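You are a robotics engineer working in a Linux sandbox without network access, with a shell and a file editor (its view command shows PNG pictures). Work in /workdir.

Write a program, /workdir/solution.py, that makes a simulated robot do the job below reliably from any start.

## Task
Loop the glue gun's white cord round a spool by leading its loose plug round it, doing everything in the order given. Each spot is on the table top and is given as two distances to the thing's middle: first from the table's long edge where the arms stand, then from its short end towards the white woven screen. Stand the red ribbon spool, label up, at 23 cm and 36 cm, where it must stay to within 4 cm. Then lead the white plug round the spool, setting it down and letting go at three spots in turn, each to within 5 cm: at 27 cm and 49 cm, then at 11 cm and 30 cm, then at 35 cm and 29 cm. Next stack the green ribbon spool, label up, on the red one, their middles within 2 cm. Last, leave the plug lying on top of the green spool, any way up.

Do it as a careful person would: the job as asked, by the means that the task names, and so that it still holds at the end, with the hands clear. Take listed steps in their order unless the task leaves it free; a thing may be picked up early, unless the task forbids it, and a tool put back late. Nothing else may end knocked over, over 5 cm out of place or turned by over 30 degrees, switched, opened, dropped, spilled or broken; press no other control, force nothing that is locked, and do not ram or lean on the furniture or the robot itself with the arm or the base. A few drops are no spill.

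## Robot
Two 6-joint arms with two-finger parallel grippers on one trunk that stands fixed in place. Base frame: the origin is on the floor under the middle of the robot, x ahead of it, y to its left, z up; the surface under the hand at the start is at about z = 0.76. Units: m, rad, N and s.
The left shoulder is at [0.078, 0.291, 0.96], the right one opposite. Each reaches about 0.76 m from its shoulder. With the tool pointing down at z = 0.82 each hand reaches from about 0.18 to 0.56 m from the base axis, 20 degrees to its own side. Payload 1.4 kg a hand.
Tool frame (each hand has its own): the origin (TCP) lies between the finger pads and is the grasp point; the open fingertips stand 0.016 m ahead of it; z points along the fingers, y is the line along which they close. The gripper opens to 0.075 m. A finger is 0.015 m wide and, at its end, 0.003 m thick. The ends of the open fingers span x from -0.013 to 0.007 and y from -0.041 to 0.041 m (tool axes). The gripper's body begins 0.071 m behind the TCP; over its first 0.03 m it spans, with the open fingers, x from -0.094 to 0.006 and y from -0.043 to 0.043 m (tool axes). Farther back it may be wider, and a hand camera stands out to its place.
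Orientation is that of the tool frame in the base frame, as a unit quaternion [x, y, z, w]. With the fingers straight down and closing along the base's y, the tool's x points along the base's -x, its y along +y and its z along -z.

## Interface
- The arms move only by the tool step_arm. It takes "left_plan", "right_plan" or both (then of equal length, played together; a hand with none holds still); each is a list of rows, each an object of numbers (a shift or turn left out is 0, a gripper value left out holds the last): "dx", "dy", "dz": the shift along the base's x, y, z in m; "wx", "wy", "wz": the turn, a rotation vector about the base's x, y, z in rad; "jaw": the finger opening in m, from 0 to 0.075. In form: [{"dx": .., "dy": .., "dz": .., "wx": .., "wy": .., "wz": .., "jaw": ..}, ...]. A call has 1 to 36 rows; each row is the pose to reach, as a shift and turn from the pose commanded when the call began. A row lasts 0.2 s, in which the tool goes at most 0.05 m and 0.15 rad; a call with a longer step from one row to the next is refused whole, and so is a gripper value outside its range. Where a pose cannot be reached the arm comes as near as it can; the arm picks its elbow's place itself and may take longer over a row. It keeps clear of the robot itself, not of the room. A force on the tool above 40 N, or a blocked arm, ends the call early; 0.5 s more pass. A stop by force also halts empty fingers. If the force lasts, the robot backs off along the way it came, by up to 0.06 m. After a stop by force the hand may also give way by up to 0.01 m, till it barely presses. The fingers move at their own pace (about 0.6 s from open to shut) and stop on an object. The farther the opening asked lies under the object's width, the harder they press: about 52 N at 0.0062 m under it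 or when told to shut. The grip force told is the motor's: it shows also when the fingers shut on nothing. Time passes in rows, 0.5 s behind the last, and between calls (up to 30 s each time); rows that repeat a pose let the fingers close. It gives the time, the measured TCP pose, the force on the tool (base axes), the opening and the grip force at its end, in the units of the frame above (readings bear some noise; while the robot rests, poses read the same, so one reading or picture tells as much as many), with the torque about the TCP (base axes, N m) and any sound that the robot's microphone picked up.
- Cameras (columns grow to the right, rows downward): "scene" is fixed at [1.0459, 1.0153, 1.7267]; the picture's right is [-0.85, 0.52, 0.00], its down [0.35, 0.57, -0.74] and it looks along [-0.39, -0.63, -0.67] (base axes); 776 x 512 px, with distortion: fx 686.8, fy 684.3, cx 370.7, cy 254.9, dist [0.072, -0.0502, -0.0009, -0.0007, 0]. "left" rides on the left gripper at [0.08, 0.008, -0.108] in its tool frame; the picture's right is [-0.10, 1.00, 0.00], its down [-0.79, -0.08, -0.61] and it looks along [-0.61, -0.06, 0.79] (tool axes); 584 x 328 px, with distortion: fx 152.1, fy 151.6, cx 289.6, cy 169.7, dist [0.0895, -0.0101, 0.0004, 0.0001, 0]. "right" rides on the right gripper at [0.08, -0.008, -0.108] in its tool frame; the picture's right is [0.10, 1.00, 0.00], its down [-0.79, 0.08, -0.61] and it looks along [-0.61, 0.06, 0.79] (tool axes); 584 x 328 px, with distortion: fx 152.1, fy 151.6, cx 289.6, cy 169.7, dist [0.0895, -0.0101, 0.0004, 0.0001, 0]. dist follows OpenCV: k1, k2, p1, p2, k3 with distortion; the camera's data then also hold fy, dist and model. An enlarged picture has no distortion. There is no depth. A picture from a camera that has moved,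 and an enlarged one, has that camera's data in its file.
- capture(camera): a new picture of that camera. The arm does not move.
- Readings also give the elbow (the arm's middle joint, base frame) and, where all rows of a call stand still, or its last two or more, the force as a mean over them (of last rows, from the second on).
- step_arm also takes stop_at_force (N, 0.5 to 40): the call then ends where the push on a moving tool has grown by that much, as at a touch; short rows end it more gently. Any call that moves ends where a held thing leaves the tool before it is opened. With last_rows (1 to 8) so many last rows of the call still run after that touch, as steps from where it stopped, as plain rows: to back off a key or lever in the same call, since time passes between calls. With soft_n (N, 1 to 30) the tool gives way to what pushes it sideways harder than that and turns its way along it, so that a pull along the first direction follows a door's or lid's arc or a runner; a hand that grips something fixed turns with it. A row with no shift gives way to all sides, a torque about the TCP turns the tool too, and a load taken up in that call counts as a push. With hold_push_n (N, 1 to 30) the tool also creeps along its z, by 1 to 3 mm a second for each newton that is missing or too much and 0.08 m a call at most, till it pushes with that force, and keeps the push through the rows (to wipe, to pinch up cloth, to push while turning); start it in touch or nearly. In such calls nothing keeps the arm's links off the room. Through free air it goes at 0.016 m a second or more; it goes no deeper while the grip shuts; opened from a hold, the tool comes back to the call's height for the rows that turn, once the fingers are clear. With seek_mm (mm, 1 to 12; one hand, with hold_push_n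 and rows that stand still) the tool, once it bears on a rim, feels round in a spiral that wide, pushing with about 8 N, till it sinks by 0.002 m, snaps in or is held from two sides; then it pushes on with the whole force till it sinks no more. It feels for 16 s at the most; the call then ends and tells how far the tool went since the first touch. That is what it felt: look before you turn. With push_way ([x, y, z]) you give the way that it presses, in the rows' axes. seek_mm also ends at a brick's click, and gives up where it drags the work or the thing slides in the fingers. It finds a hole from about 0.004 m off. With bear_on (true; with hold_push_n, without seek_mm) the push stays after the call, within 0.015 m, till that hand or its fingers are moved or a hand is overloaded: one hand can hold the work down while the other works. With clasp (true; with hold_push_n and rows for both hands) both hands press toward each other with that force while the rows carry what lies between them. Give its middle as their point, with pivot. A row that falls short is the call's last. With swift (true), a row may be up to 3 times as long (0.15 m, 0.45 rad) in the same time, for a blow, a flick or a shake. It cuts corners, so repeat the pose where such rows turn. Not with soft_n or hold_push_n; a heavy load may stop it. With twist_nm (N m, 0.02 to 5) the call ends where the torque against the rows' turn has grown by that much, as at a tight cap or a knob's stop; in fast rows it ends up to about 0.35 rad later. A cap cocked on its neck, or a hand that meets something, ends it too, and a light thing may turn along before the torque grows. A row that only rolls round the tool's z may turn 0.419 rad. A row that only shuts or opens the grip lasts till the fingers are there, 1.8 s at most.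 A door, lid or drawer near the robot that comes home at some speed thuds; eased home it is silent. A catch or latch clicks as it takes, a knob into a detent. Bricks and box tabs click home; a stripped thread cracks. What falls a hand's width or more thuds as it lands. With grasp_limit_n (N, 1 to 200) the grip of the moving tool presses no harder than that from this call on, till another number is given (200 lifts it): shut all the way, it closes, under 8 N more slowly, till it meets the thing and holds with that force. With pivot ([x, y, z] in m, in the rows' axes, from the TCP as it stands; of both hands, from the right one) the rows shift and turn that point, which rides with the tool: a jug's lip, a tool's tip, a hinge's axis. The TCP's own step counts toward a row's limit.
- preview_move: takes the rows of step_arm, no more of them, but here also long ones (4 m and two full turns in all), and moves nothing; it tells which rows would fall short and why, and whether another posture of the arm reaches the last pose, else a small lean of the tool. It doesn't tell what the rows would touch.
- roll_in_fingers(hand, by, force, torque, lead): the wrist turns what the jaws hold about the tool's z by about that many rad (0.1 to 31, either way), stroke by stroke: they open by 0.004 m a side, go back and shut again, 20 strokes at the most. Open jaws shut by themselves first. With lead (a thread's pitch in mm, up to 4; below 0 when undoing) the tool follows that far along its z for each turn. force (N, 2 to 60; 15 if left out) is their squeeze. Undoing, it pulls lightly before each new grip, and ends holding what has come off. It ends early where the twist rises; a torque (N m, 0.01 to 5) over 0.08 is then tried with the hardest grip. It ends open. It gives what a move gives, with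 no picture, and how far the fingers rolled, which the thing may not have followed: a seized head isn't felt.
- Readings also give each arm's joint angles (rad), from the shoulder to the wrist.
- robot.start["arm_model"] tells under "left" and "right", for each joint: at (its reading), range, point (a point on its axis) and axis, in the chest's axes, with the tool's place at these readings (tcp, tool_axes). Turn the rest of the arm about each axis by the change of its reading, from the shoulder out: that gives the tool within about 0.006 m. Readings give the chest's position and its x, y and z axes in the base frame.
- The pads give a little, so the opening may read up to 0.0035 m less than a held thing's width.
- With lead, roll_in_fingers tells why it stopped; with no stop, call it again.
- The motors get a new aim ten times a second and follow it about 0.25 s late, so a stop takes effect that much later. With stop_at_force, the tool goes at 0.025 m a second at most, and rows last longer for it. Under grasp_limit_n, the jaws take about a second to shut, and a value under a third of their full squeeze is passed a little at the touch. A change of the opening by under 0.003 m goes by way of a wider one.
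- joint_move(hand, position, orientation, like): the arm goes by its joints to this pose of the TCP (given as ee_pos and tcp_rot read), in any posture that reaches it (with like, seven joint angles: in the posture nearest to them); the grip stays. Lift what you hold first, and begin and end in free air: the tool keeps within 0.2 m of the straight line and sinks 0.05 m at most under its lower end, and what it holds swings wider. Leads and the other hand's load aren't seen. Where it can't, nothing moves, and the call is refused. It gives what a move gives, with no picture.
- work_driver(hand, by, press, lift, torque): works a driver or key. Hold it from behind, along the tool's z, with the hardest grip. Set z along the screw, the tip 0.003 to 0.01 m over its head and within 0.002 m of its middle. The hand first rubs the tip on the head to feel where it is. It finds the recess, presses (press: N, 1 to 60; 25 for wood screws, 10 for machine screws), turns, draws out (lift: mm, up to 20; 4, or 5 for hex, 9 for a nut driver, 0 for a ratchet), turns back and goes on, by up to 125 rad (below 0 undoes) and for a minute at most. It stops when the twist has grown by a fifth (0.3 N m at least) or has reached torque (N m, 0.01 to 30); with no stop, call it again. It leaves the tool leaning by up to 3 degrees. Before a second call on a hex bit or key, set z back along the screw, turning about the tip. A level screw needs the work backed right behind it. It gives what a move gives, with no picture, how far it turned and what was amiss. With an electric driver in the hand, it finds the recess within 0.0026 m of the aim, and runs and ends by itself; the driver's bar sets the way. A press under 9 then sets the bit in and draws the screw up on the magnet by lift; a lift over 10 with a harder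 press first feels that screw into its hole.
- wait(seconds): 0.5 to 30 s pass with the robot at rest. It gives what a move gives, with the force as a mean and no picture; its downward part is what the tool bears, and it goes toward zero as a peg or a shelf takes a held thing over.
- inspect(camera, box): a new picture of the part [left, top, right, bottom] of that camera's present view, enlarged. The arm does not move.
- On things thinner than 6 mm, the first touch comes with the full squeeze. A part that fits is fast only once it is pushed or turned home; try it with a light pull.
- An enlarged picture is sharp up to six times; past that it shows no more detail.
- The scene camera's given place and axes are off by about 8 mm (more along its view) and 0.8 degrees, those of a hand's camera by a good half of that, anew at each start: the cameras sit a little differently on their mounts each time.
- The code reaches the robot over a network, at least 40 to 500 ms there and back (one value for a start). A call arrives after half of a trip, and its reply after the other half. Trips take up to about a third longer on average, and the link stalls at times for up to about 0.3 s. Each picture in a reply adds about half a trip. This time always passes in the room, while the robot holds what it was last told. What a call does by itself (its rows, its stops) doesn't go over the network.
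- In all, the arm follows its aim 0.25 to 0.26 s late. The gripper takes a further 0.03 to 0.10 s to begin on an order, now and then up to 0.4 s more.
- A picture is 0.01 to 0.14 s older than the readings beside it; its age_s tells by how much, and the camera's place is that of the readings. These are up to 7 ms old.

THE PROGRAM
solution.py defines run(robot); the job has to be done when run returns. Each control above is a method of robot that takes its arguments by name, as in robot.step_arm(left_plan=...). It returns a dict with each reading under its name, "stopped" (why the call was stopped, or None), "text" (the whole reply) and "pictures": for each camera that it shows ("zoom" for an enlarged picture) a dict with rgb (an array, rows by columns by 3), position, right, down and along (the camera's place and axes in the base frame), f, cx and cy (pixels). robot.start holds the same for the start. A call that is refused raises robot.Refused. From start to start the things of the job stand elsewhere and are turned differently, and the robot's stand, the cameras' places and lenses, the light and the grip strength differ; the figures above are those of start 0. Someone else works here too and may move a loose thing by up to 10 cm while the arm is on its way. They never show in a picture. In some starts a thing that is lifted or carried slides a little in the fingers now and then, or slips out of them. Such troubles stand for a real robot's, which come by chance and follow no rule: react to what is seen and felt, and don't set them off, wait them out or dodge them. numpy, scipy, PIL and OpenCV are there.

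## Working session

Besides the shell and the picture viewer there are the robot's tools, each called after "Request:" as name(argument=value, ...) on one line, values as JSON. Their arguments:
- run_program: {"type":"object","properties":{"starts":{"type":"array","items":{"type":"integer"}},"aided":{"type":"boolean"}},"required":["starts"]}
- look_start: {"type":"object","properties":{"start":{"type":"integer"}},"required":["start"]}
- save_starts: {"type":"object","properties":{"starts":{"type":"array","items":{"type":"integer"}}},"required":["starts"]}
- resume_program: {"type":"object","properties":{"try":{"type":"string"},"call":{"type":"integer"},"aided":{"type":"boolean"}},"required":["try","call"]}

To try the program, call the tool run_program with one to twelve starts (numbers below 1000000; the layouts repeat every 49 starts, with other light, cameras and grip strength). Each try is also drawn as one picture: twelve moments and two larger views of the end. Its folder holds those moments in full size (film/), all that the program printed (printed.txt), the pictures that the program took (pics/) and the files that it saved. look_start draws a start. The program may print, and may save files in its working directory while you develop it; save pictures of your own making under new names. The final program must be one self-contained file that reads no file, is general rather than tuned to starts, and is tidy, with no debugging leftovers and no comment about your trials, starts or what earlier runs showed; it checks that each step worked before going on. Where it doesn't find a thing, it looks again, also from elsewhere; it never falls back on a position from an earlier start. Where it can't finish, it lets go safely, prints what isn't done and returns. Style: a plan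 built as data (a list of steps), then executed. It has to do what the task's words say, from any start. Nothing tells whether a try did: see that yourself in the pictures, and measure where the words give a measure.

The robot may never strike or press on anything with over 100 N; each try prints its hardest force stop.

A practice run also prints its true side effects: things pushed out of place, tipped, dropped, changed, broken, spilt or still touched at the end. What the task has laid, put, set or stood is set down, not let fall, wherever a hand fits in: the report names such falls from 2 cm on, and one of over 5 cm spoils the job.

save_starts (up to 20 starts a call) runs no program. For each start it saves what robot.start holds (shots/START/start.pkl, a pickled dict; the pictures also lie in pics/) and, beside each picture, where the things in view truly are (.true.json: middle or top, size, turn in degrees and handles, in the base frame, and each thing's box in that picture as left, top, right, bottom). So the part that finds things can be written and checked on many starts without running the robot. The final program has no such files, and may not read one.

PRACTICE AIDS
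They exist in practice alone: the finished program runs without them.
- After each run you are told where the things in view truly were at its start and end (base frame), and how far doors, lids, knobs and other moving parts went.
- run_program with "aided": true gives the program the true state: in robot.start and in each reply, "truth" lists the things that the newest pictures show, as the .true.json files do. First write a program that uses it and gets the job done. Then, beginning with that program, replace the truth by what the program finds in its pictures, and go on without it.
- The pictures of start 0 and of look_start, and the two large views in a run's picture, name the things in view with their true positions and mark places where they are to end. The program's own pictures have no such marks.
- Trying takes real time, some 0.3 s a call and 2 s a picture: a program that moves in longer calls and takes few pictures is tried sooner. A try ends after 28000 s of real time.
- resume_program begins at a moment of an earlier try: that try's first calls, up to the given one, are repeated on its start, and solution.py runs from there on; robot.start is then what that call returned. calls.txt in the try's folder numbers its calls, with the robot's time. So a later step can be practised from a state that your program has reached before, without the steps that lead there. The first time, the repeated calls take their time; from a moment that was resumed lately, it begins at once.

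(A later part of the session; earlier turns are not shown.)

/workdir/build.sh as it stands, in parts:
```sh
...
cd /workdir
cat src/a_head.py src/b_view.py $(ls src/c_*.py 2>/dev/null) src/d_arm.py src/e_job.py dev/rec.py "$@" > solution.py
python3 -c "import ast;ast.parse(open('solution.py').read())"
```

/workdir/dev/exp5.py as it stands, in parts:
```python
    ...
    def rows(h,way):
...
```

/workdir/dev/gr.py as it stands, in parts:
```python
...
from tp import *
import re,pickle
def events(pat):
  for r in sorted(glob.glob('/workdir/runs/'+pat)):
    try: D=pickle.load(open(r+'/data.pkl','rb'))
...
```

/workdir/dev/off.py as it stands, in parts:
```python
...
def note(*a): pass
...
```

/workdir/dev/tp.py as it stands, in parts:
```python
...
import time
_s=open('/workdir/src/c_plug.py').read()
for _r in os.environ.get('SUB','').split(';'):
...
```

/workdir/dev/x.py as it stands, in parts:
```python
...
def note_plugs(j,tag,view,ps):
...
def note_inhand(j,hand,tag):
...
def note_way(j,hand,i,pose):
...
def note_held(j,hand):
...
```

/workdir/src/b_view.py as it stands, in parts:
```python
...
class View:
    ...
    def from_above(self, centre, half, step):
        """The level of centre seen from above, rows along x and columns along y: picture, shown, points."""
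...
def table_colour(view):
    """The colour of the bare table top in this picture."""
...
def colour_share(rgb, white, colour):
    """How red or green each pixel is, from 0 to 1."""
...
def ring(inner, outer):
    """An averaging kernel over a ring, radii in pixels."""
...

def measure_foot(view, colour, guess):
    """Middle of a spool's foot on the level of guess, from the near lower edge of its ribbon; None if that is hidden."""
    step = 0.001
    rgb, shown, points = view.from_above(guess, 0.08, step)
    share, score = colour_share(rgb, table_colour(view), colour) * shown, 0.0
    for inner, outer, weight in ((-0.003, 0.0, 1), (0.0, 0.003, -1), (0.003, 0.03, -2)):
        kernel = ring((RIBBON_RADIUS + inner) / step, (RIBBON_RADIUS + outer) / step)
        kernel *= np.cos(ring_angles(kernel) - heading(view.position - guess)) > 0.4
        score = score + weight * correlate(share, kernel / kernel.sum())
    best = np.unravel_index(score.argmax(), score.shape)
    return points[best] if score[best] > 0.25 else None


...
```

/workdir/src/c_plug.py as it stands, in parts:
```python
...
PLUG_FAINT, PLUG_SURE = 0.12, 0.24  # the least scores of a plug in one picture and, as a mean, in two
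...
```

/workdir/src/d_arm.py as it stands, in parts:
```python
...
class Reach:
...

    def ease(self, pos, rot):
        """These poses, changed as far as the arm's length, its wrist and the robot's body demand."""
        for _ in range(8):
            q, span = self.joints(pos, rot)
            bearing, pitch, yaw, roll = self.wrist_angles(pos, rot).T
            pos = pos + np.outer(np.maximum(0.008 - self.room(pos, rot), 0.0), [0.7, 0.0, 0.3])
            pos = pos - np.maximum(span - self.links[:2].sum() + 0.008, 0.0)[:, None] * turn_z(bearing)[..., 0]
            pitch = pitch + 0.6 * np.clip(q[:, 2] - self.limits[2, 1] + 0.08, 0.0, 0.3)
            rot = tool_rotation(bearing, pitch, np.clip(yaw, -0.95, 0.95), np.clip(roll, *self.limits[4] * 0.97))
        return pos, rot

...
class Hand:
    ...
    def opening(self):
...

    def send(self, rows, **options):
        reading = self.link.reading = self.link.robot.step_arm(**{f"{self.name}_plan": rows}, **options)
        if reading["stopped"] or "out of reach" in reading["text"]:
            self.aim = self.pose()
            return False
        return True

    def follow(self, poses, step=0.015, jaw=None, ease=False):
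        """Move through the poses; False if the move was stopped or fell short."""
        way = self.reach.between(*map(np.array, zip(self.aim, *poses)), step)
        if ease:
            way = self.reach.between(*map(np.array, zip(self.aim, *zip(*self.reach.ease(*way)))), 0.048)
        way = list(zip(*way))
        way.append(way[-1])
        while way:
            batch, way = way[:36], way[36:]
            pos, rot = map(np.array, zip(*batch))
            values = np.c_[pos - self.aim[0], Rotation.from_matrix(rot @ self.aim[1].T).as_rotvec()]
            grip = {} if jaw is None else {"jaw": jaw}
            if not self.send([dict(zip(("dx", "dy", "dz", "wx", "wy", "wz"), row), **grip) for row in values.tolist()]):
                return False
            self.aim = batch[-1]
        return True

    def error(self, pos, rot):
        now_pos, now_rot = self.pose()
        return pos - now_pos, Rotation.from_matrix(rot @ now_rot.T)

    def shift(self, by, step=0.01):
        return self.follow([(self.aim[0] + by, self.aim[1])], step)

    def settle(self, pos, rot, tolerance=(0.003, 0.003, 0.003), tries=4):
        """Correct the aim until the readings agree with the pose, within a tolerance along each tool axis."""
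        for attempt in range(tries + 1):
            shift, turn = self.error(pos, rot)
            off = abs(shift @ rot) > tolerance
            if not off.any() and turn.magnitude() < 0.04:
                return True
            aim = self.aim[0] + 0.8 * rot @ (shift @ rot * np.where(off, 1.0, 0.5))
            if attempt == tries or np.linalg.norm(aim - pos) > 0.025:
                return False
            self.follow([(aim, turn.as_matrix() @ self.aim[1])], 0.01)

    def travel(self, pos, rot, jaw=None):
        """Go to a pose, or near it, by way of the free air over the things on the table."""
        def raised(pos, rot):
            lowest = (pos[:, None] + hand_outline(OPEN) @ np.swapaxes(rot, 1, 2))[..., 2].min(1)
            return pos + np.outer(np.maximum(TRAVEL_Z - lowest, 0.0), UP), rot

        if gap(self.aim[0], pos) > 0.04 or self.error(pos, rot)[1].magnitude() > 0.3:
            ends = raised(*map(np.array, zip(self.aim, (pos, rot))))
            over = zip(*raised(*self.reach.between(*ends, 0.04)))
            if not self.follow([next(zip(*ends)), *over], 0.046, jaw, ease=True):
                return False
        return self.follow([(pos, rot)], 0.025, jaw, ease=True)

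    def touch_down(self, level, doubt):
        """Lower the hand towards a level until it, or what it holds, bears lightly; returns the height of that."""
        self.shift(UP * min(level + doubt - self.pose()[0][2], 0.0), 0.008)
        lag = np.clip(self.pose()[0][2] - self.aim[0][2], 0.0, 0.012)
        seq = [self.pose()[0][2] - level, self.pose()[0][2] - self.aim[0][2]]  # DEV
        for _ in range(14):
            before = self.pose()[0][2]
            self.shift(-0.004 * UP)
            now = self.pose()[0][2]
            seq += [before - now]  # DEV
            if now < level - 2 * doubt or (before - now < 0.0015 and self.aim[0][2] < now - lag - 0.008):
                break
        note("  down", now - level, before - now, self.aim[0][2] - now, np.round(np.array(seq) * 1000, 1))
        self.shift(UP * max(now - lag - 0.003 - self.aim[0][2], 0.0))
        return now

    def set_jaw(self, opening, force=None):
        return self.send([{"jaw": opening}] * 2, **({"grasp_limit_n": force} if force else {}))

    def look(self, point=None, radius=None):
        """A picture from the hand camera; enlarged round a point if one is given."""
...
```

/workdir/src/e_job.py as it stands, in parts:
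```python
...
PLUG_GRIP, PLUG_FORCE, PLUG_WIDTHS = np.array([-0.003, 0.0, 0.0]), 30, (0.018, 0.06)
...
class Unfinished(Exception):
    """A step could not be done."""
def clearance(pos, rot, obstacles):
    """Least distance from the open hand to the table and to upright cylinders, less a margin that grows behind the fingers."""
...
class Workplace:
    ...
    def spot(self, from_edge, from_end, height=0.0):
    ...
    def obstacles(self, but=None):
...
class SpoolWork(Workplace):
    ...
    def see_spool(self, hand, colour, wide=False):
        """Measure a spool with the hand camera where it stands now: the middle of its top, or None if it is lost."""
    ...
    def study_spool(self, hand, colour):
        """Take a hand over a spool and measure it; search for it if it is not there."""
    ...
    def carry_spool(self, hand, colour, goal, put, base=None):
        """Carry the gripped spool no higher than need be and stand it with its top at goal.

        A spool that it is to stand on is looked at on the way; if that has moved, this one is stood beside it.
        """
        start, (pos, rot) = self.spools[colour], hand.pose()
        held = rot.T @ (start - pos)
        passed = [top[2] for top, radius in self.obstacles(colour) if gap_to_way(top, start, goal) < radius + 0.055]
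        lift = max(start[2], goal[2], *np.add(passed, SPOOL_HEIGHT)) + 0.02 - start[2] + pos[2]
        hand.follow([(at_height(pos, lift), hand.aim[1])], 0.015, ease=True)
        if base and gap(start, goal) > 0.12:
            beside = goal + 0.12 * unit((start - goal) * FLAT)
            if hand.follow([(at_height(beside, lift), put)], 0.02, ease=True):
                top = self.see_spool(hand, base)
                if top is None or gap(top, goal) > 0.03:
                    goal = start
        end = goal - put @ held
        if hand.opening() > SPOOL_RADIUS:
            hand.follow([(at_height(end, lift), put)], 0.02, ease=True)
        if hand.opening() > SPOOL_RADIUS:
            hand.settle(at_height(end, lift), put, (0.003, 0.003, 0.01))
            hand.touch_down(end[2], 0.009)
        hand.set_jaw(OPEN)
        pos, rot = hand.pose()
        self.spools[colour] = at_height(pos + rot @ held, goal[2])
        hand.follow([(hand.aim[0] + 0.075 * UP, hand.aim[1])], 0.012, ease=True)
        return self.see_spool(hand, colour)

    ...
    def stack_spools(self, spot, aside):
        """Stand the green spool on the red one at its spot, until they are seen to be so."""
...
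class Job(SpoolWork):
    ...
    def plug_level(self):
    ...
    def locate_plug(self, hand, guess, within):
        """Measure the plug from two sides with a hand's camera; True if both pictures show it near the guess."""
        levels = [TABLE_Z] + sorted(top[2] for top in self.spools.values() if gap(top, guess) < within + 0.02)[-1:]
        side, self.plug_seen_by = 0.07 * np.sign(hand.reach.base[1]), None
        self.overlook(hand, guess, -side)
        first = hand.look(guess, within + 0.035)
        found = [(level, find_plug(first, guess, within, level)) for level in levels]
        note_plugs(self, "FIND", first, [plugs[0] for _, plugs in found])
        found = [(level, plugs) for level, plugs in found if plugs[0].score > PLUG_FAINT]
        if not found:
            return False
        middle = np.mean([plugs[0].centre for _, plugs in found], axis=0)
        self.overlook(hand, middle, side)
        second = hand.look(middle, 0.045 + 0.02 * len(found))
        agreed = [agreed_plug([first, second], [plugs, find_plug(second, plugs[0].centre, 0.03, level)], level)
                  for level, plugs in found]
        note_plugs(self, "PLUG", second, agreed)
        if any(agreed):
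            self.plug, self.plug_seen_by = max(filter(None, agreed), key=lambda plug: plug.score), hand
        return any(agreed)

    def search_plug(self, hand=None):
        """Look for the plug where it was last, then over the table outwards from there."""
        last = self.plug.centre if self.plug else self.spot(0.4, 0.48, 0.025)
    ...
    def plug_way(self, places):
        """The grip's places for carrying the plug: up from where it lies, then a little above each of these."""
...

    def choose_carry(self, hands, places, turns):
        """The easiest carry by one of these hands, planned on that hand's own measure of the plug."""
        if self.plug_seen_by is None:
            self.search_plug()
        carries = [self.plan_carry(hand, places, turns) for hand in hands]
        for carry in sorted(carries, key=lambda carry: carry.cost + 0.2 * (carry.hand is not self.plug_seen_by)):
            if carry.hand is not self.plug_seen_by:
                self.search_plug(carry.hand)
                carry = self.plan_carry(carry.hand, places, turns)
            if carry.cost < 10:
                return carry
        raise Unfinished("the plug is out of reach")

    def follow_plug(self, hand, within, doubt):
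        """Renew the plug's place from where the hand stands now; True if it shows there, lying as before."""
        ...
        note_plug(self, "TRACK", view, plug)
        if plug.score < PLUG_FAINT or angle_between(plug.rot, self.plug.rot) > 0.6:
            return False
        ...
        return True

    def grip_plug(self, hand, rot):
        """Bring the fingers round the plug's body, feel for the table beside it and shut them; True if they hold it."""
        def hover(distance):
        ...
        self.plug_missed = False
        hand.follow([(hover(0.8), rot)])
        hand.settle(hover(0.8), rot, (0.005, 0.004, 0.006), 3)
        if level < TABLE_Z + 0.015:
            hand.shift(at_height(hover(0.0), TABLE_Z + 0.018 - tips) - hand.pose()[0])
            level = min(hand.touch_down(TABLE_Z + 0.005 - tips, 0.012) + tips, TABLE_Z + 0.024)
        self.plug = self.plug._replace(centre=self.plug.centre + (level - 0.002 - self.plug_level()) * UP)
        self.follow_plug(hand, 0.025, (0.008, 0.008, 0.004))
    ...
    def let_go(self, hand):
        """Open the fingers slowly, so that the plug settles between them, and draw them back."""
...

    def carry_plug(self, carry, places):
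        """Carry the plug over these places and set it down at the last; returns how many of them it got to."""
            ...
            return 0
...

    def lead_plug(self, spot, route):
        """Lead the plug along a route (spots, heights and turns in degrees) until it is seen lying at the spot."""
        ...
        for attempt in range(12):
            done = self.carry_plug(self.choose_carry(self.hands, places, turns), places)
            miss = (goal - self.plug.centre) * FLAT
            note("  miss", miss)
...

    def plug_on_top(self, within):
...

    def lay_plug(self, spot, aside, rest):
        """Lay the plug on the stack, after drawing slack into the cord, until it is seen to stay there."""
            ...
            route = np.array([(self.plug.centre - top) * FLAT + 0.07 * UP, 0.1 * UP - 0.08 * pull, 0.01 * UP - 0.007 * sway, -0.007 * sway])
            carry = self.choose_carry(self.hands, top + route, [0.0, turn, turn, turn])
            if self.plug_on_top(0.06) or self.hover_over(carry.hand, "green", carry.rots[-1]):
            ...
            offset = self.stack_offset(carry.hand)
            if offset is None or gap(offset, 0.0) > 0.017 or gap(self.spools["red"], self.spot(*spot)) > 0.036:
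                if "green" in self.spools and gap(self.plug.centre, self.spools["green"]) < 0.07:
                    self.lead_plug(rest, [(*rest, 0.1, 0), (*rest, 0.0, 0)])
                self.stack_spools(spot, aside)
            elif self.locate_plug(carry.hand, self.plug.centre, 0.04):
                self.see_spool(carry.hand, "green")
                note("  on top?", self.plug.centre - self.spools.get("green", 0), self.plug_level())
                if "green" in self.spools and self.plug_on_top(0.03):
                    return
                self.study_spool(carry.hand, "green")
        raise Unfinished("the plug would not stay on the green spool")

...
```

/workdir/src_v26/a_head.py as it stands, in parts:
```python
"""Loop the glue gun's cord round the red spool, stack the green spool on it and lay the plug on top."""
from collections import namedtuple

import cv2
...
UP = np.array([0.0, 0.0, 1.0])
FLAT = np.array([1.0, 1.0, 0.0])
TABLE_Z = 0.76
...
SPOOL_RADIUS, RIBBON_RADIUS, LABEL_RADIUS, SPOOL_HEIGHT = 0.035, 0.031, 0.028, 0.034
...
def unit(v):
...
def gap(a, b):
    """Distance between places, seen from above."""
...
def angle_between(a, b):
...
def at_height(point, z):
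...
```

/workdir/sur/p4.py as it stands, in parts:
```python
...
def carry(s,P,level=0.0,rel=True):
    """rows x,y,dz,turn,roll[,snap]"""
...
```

View /workdir/dev/a.png

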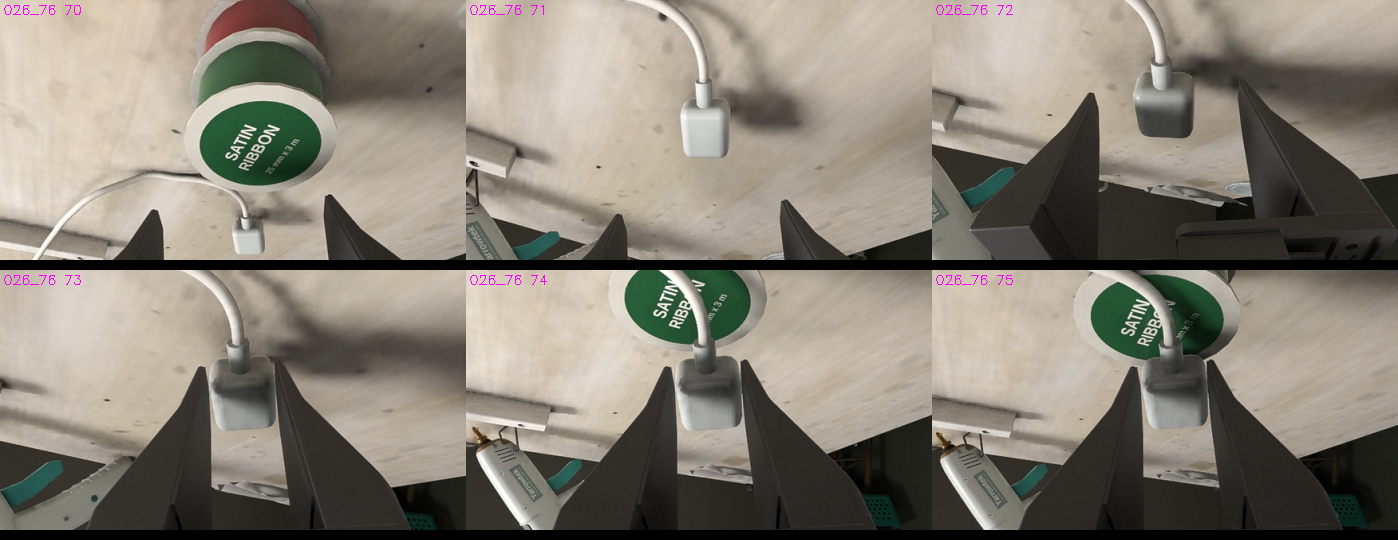

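```bash
cd /workdir && cat > dev/ed.py <<'E'
def sub(f,a,b,n=1):
    f='/workdir/'+(f if '/' in f else {'a':'src/a_head.py','b':'src/b_view.py','c':'src/c_plug.py','d':'src/d_arm.py','e':'src/e_job.py'}[f])
    s=open(f).read(); assert s.count(a)==n,(f,a,s.count(a)); open(f,'w').write(s.replace(a,b))
def between(f,a,b,new):
    f='/workdir/'+(f if '/' in f else {'a':'src/a_head.py','b':'src/b_view.py','c':'src/c_plug.py','d':'src/d_arm.py','e':'src/e_job.py'}[f])
    s=open(f).read(); assert s.count(a)==1,(a,s.count(a)); i=s.index(a); k=s.index(b,i+1); open(f,'w').write(s[:i]+new+s[k:])
E
cd dev && python3 - <<'E'
from ed import *
sub('d','''    def ease(self, pos, rot):
''','''    def ease(self, pos, rot, spare):
''')
sub('d','self.links[:2].sum() + 0.008, 0.0)','self.links[:2].sum() + spare, 0.0)')
between('d','    def send(self, rows, **options):','    def error(self','''    def send(self, rows, **options):
        """Play rows that start from the present aim; False if they were stopped or fell short."""
        reading = self.link.reading = self.link.robot.step_arm(**{f"{self.name}_plan": rows}, **options)
        short = re.search(r"out of reach.*?row (\\d+)", reading["text"])
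        if reading["stopped"]:
            self.aim = self.pose()
        elif short:
            last = rows[int(short[1]) - 1]
            self.aim = self.aim[0] + [last.get(axis, 0.0) for axis in ("dx", "dy", "dz")], self.pose()[1]
        return not (reading["stopped"] or short)

    def way(self, poses, step, spare=0.008):
        """Places and orientations a step apart from the present aim through the poses, kept within the arm's means."""
        return self.reach.ease(*self.reach.between(*map(np.array, zip(self.aim, *poses)), step), spare)

    def follow(self, poses, step=0.015, jaw=None, spare=0.008):
        """Move through the poses, or near them; False if the move was stopped or fell short."""
        way = zip(self.aim, *zip(*self.way(poses, step, spare)))
        way = list(zip(*self.reach.between(*map(np.array, way), 0.048)))
        way.append(way[-1])
        while way:
            batch, way = way[:36], way[36:]
            pos, rot = map(np.array, zip(*batch))
            values = np.c_[pos - self.aim[0], Rotation.from_matrix(rot @ self.aim[1].T).as_rotvec()]
            grip = {} if jaw is None else {"jaw": jaw}
            if not self.send([dict(zip(("dx", "dy", "dz", "wx", "wy", "wz"), row), **grip) for row in values.tolist()]):
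                return False
            self.aim = batch[-1]
        return True

''')
sub('d','return self.follow([(self.aim[0] + by, self.aim[1])], step)','return self.follow([(self.aim[0] + by, self.aim[1])], step, spare=0.003)')
sub('d','self.follow([(aim, turn.as_matrix() @ self.aim[1])], 0.01)','self.follow([(aim, turn.as_matrix() @ self.aim[1])], 0.01, spare=0.003)')
sub('d',', ease=True)',')',2)
between('d','    def touch_down(self','    def set_jaw','''    def play(self):
        """How far the joints' friction can hold the hand above its aim: the more, the farther the arm is stretched."""
        return np.interp(gap(self.aim[0], self.reach.base), (0.45, 0.72), (0.0, 0.01))

    def touch_down(self, level, doubt, press=0.008):
        """Lower the hand towards a level until it, or what it holds, bears on something; returns the height of that."""
        self.shift(UP * min(level + doubt - self.pose()[0][2], 0.0), 0.008)
        heights = [np.inf, self.pose()[0][2]]
        seq = [heights[1] - level, heights[1] - self.aim[0][2]]  # DEV
        for _ in range(20):
            self.shift(-0.004 * UP)
            now = self.pose()[0][2]
            seq += [heights[-1] - now]  # DEV
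            if now < level - 2 * doubt or (heights[-2] - now < 0.0025 and self.aim[0][2] < now - self.play() - press):
                break
            heights.append(now)
        note("  down", now - level, self.aim[0][2] - now, "r", gap(self.aim[0], self.reach.base), np.round(np.array(seq) * 1000, 1))
        self.shift(UP * max(now - self.play() - 0.003 - self.aim[0][2], 0.0))
        return now

''')
sub('a','from collections import namedtuple\n','import re\nfrom collections import namedtuple\n')
s=open('/workdir/src/e_job.py').read(); print(s.count('ease=True')); open('/workdir/src/e_job.py','w').write(s.replace(', ease=True)',')'))

sub('e','''            beside = goal + 0.12 * unit((start - goal) * FLAT)
''','''            beside = goal + 0.1 * put[:, 1] * np.sign((start - goal) @ put[:, 1]) - 0.04 * put[:, 0]
''')
sub('e','''        note_plugs(self, "PLUG", second, agreed)
        if any(agreed):
            self.plug, self.plug_seen_by = max(filter(None, agreed), key=lambda plug: plug.score), hand
        return any(agreed)
''','''        note_plugs(self, "PLUG", second, agreed)
        agreed = [plug for plug in agreed if plug and not any(
            gap(plug.centre, top) < SPOOL_RADIUS and plug.centre[2] < top[2] - 0.02 for top in self.spools.values())]
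        if agreed:
            self.plug, self.plug_seen_by = max(agreed, key=lambda plug: plug.score), hand
        return bool(agreed)
''')
sub('e','if plug.score < PLUG_FAINT or angle_between(plug.rot, self.plug.rot) > 0.6:','if plug.score < PLUG_FAINT / 2 or angle_between(plug.rot, self.plug.rot) > min(0.15 + 3 * plug.score, 0.6):')
sub('e','''        hand.follow([(hover(0.8), rot)])
''','''        hand.follow([(hover(0.8), rot)], spare=0.003)
''')
sub('e','''            hand.shift(at_height(hover(0.0), TABLE_Z + 0.018 - tips) - hand.pose()[0])
            level = min(hand.touch_down(TABLE_Z + 0.005 - tips, 0.012) + tips, TABLE_Z + 0.024)
''','''            level = np.clip((TABLE_Z + self.plug_level()) / 2, TABLE_Z - 0.01, TABLE_Z + 0.01)
            hand.shift(at_height(hover(0.0), level + 0.018 - tips) - hand.pose()[0])
            level = min(hand.touch_down(level + 0.005 - tips, 0.012, 0.014) + tips, TABLE_Z + 0.024)
''')
between('e','    def carry_plug(self','    def lead_plug','''    def pass_over(self, hand, pose):
        """Take the hand that holds the plug to a pose, rising on the way as far as it must to miss the spools."""
        (pos, rot), rises = hand.way([pose], 0.02), np.arange(0, 0.1, 0.005)
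        free = clearance(pos + rises[:, None, None] * UP, rot, self.obstacles("plug")) > 0.002
        hand.follow(list(zip(pos + np.outer(ndimage.maximum_filter1d(rises[free.argmax(0)], 3), UP), rot)), 0.025)

    def carry_plug(self, carry, places):
        """Carry the plug over these places and set it down at the last; returns how many of them it got to."""
        hand, reached = carry.hand, -1
        if not self.grip_plug(hand, carry.grasp):
            return 0
        way = self.plug_way(places)
        hand.shift((0.02 + 3 * hand.play()) * UP)
        for pose in zip(way - carry.rots @ PLUG_GRIP + np.outer(np.arange(len(way)) == 0, 3 * hand.play() * UP), carry.rots):
            self.pass_over(hand, pose)
            note_way(self, hand, reached + 1, pose)
            if hand.opening() < PLUG_WIDTHS[0]:
                self.plug = self.plug._replace(centre=at_height(hand.pose()[0], TABLE_Z + 0.025))
                break
            reached += 1
        else:
            self.failed_grasps = []
            hand.settle(*pose, (0.004, 0.004, 0.01), 2)
            note_inhand(self, hand, "over")
            hand.touch_down(pose[0][2] - 0.018, 0.01)
            self.plug = self.plug._replace(centre=at_height(hand.pose()[0], places[-1][2] + 0.025))
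        note_held(self, hand)
        self.let_go(hand)
        return max(reached, 0)

''')
sub('e','''            done = self.carry_plug(self.choose_carry(self.hands, places, turns), places)
''','''            carry = self.choose_carry(places, turns)
            done = self.carry_plug(carry, places)
            self.search_plug(carry.hand)
''')
sub('e','def choose_carry(self, hands, places, turns):','def choose_carry(self, places, turns):')
sub('e','The easiest carry by one of these hands,','The easiest carry by either hand,')
sub('e','turns) for hand in hands]','turns) for hand in self.hands]')
sub('e','self.choose_carry(self.hands, top + route','self.choose_carry(top + route')
between('e','''            if offset is None or gap(offset, 0.0) > 0.017''','''        raise Unfinished("the plug would not stay on the green''','''            if offset is None or gap(offset, 0.0) > 0.017 or gap(self.spools["red"], self.spot(*spot)) > 0.036:
                self.search_plug()
                if "green" in self.spools and gap(self.plug.centre, self.spools["green"]) < 0.07:
                    self.lead_plug(rest, [(*rest, 0.1, 0), (*rest, 0.0, 0)])
                self.stack_spools(spot, aside)
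            elif self.plug_stays(carry.hand):
                return
''')
sub('e','''    def lay_plug(self''','''    def plug_stays(self, hand):
        """True if the plug is seen on the green spool or, where it can't be made out, hides much of its label."""
        found = self.locate_plug(hand, self.plug.centre, 0.04)
        top = self.see_spool(hand, "green")
        if top is None:
            top = self.study_spool(hand, "green")
        note("  on top?", self.plug.centre - top, self.plug_level(), found, label_hidden(hand.look(top, 0.06), "green", top))
        return self.plug_on_top(0.03) if found else label_hidden(hand.look(top, 0.06), "green", top) > 0.25

    def lay_plug(self''')
sub('b','''def measure_foot(''','''def label_hidden(view, colour, top):
    """The share of a spool's label that something broader than its print, or than a cord, hides."""
    rgb, shown, points = view.from_above(top, 0.04, 0.001)
    label = shown & (gap(points, top) < LABEL_RADIUS - 0.002)
    other = ndimage.binary_opening(colour_share(rgb, table_colour(view), colour) < 0.3, ring(-1, 5) > 0)
    return (other & label).sum() / max(label.sum(), 1000)


def measure_foot(''')
E
cd .. && grep -n "ease" src/*.py && ./build.sh dev/x.py && python3 dev/off2.py | head -6
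```

```text
7
src/c_plug.py:37:    """Points on the body's bare faces and on its rounded creases: place, direction (none on a face), faces."""
src/c_plug.py:134:        crease = 0.037 * np.clip(facing / 0.3 - 0.5, 0, 1) * (1 + (found[..., :2] * self.factors(angle)[..., :2]).sum(-1))
src/c_plug.py:136:        return score + np.where(way.any(1), crease, face).sum(-1)
src/d_arm.py:88:    def ease(self, pos, rot, spare):
src/d_arm.py:170:        return self.reach.ease(*self.reach.between(*map(np.array, zip(self.aim, *poses)), step), spare)
(np.float64(0.15), np.float64(0.4)) 0 r0.2 r0.0 r0.1 r0.1 r0.1 l0.2 r0.2 r0.0 r0.1 r0.1 r0.1 l0.2 t0.60
(np.float64(0.15), np.float64(0.4)) 1 l0.4 l0.2 l0.1 l0.1 l0.1 l0.2 l0.4 l0.2 l0.1 l0.1 l0.1 l0.2 t0.87
(np.float64(0.15), np.float64(0.4)) 2 l0.1 l0.5 r0.5 l0.1 l0.1 l0.1 l0.1 l0.5 r0.5 l0.1 l0.1 l0.1 t0.66
(np.float64(0.15), np.float64(0.45)) 0 l0.3 r0.3 r0.2 r0.1 l0.2 l0.2 l0.3 r0.3 r0.2 r0.1 l0.2 l0.2 t0.61
(np.float64(0.15), np.float64(0.45)) 1 l0.1 l0.1 l0.1 l0.0 l0.1 l0.1 l0.1 l0.1 l0.1 l0.0 l0.1 l0.1 t0.53
(np.float64(0.15), np.float64(0.45)) 2 l0.1 l0.1 l0.1 l0.1 l0.1 l0.1 l0.1 l0.1 l0.1 l0.1 l0.1 l0.1 t0.63
```

```bash
cd /workdir && ls && cat build.sh && wc -l src/* dev/rec.py dev/x.py solution.py && ls runs | tail -5
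```

```text
build.sh
dev
pics
runs
shots
solution.py
src
src_v20
src_v24
src_v26
start0
sur
#!/bin/bash
# usage: build.sh dev/expN.py
cd /workdir
cat src/a_head.py src/b_view.py $(ls src/c_*.py 2>/dev/null) src/d_arm.py src/e_job.py dev/rec.py "$@" > solution.py
python3 -c "import ast;ast.parse(open('solution.py').read())"
    63 src/a_head.py
   230 src/b_view.py
   232 src/c_plug.py
   276 src/d_arm.py
   613 src/e_job.py
    28 dev/rec.py
    49 dev/x.py
  1491 solution.py
  2982 total
027_start51
027_start65
027_start66
027_start72
028_start115
```

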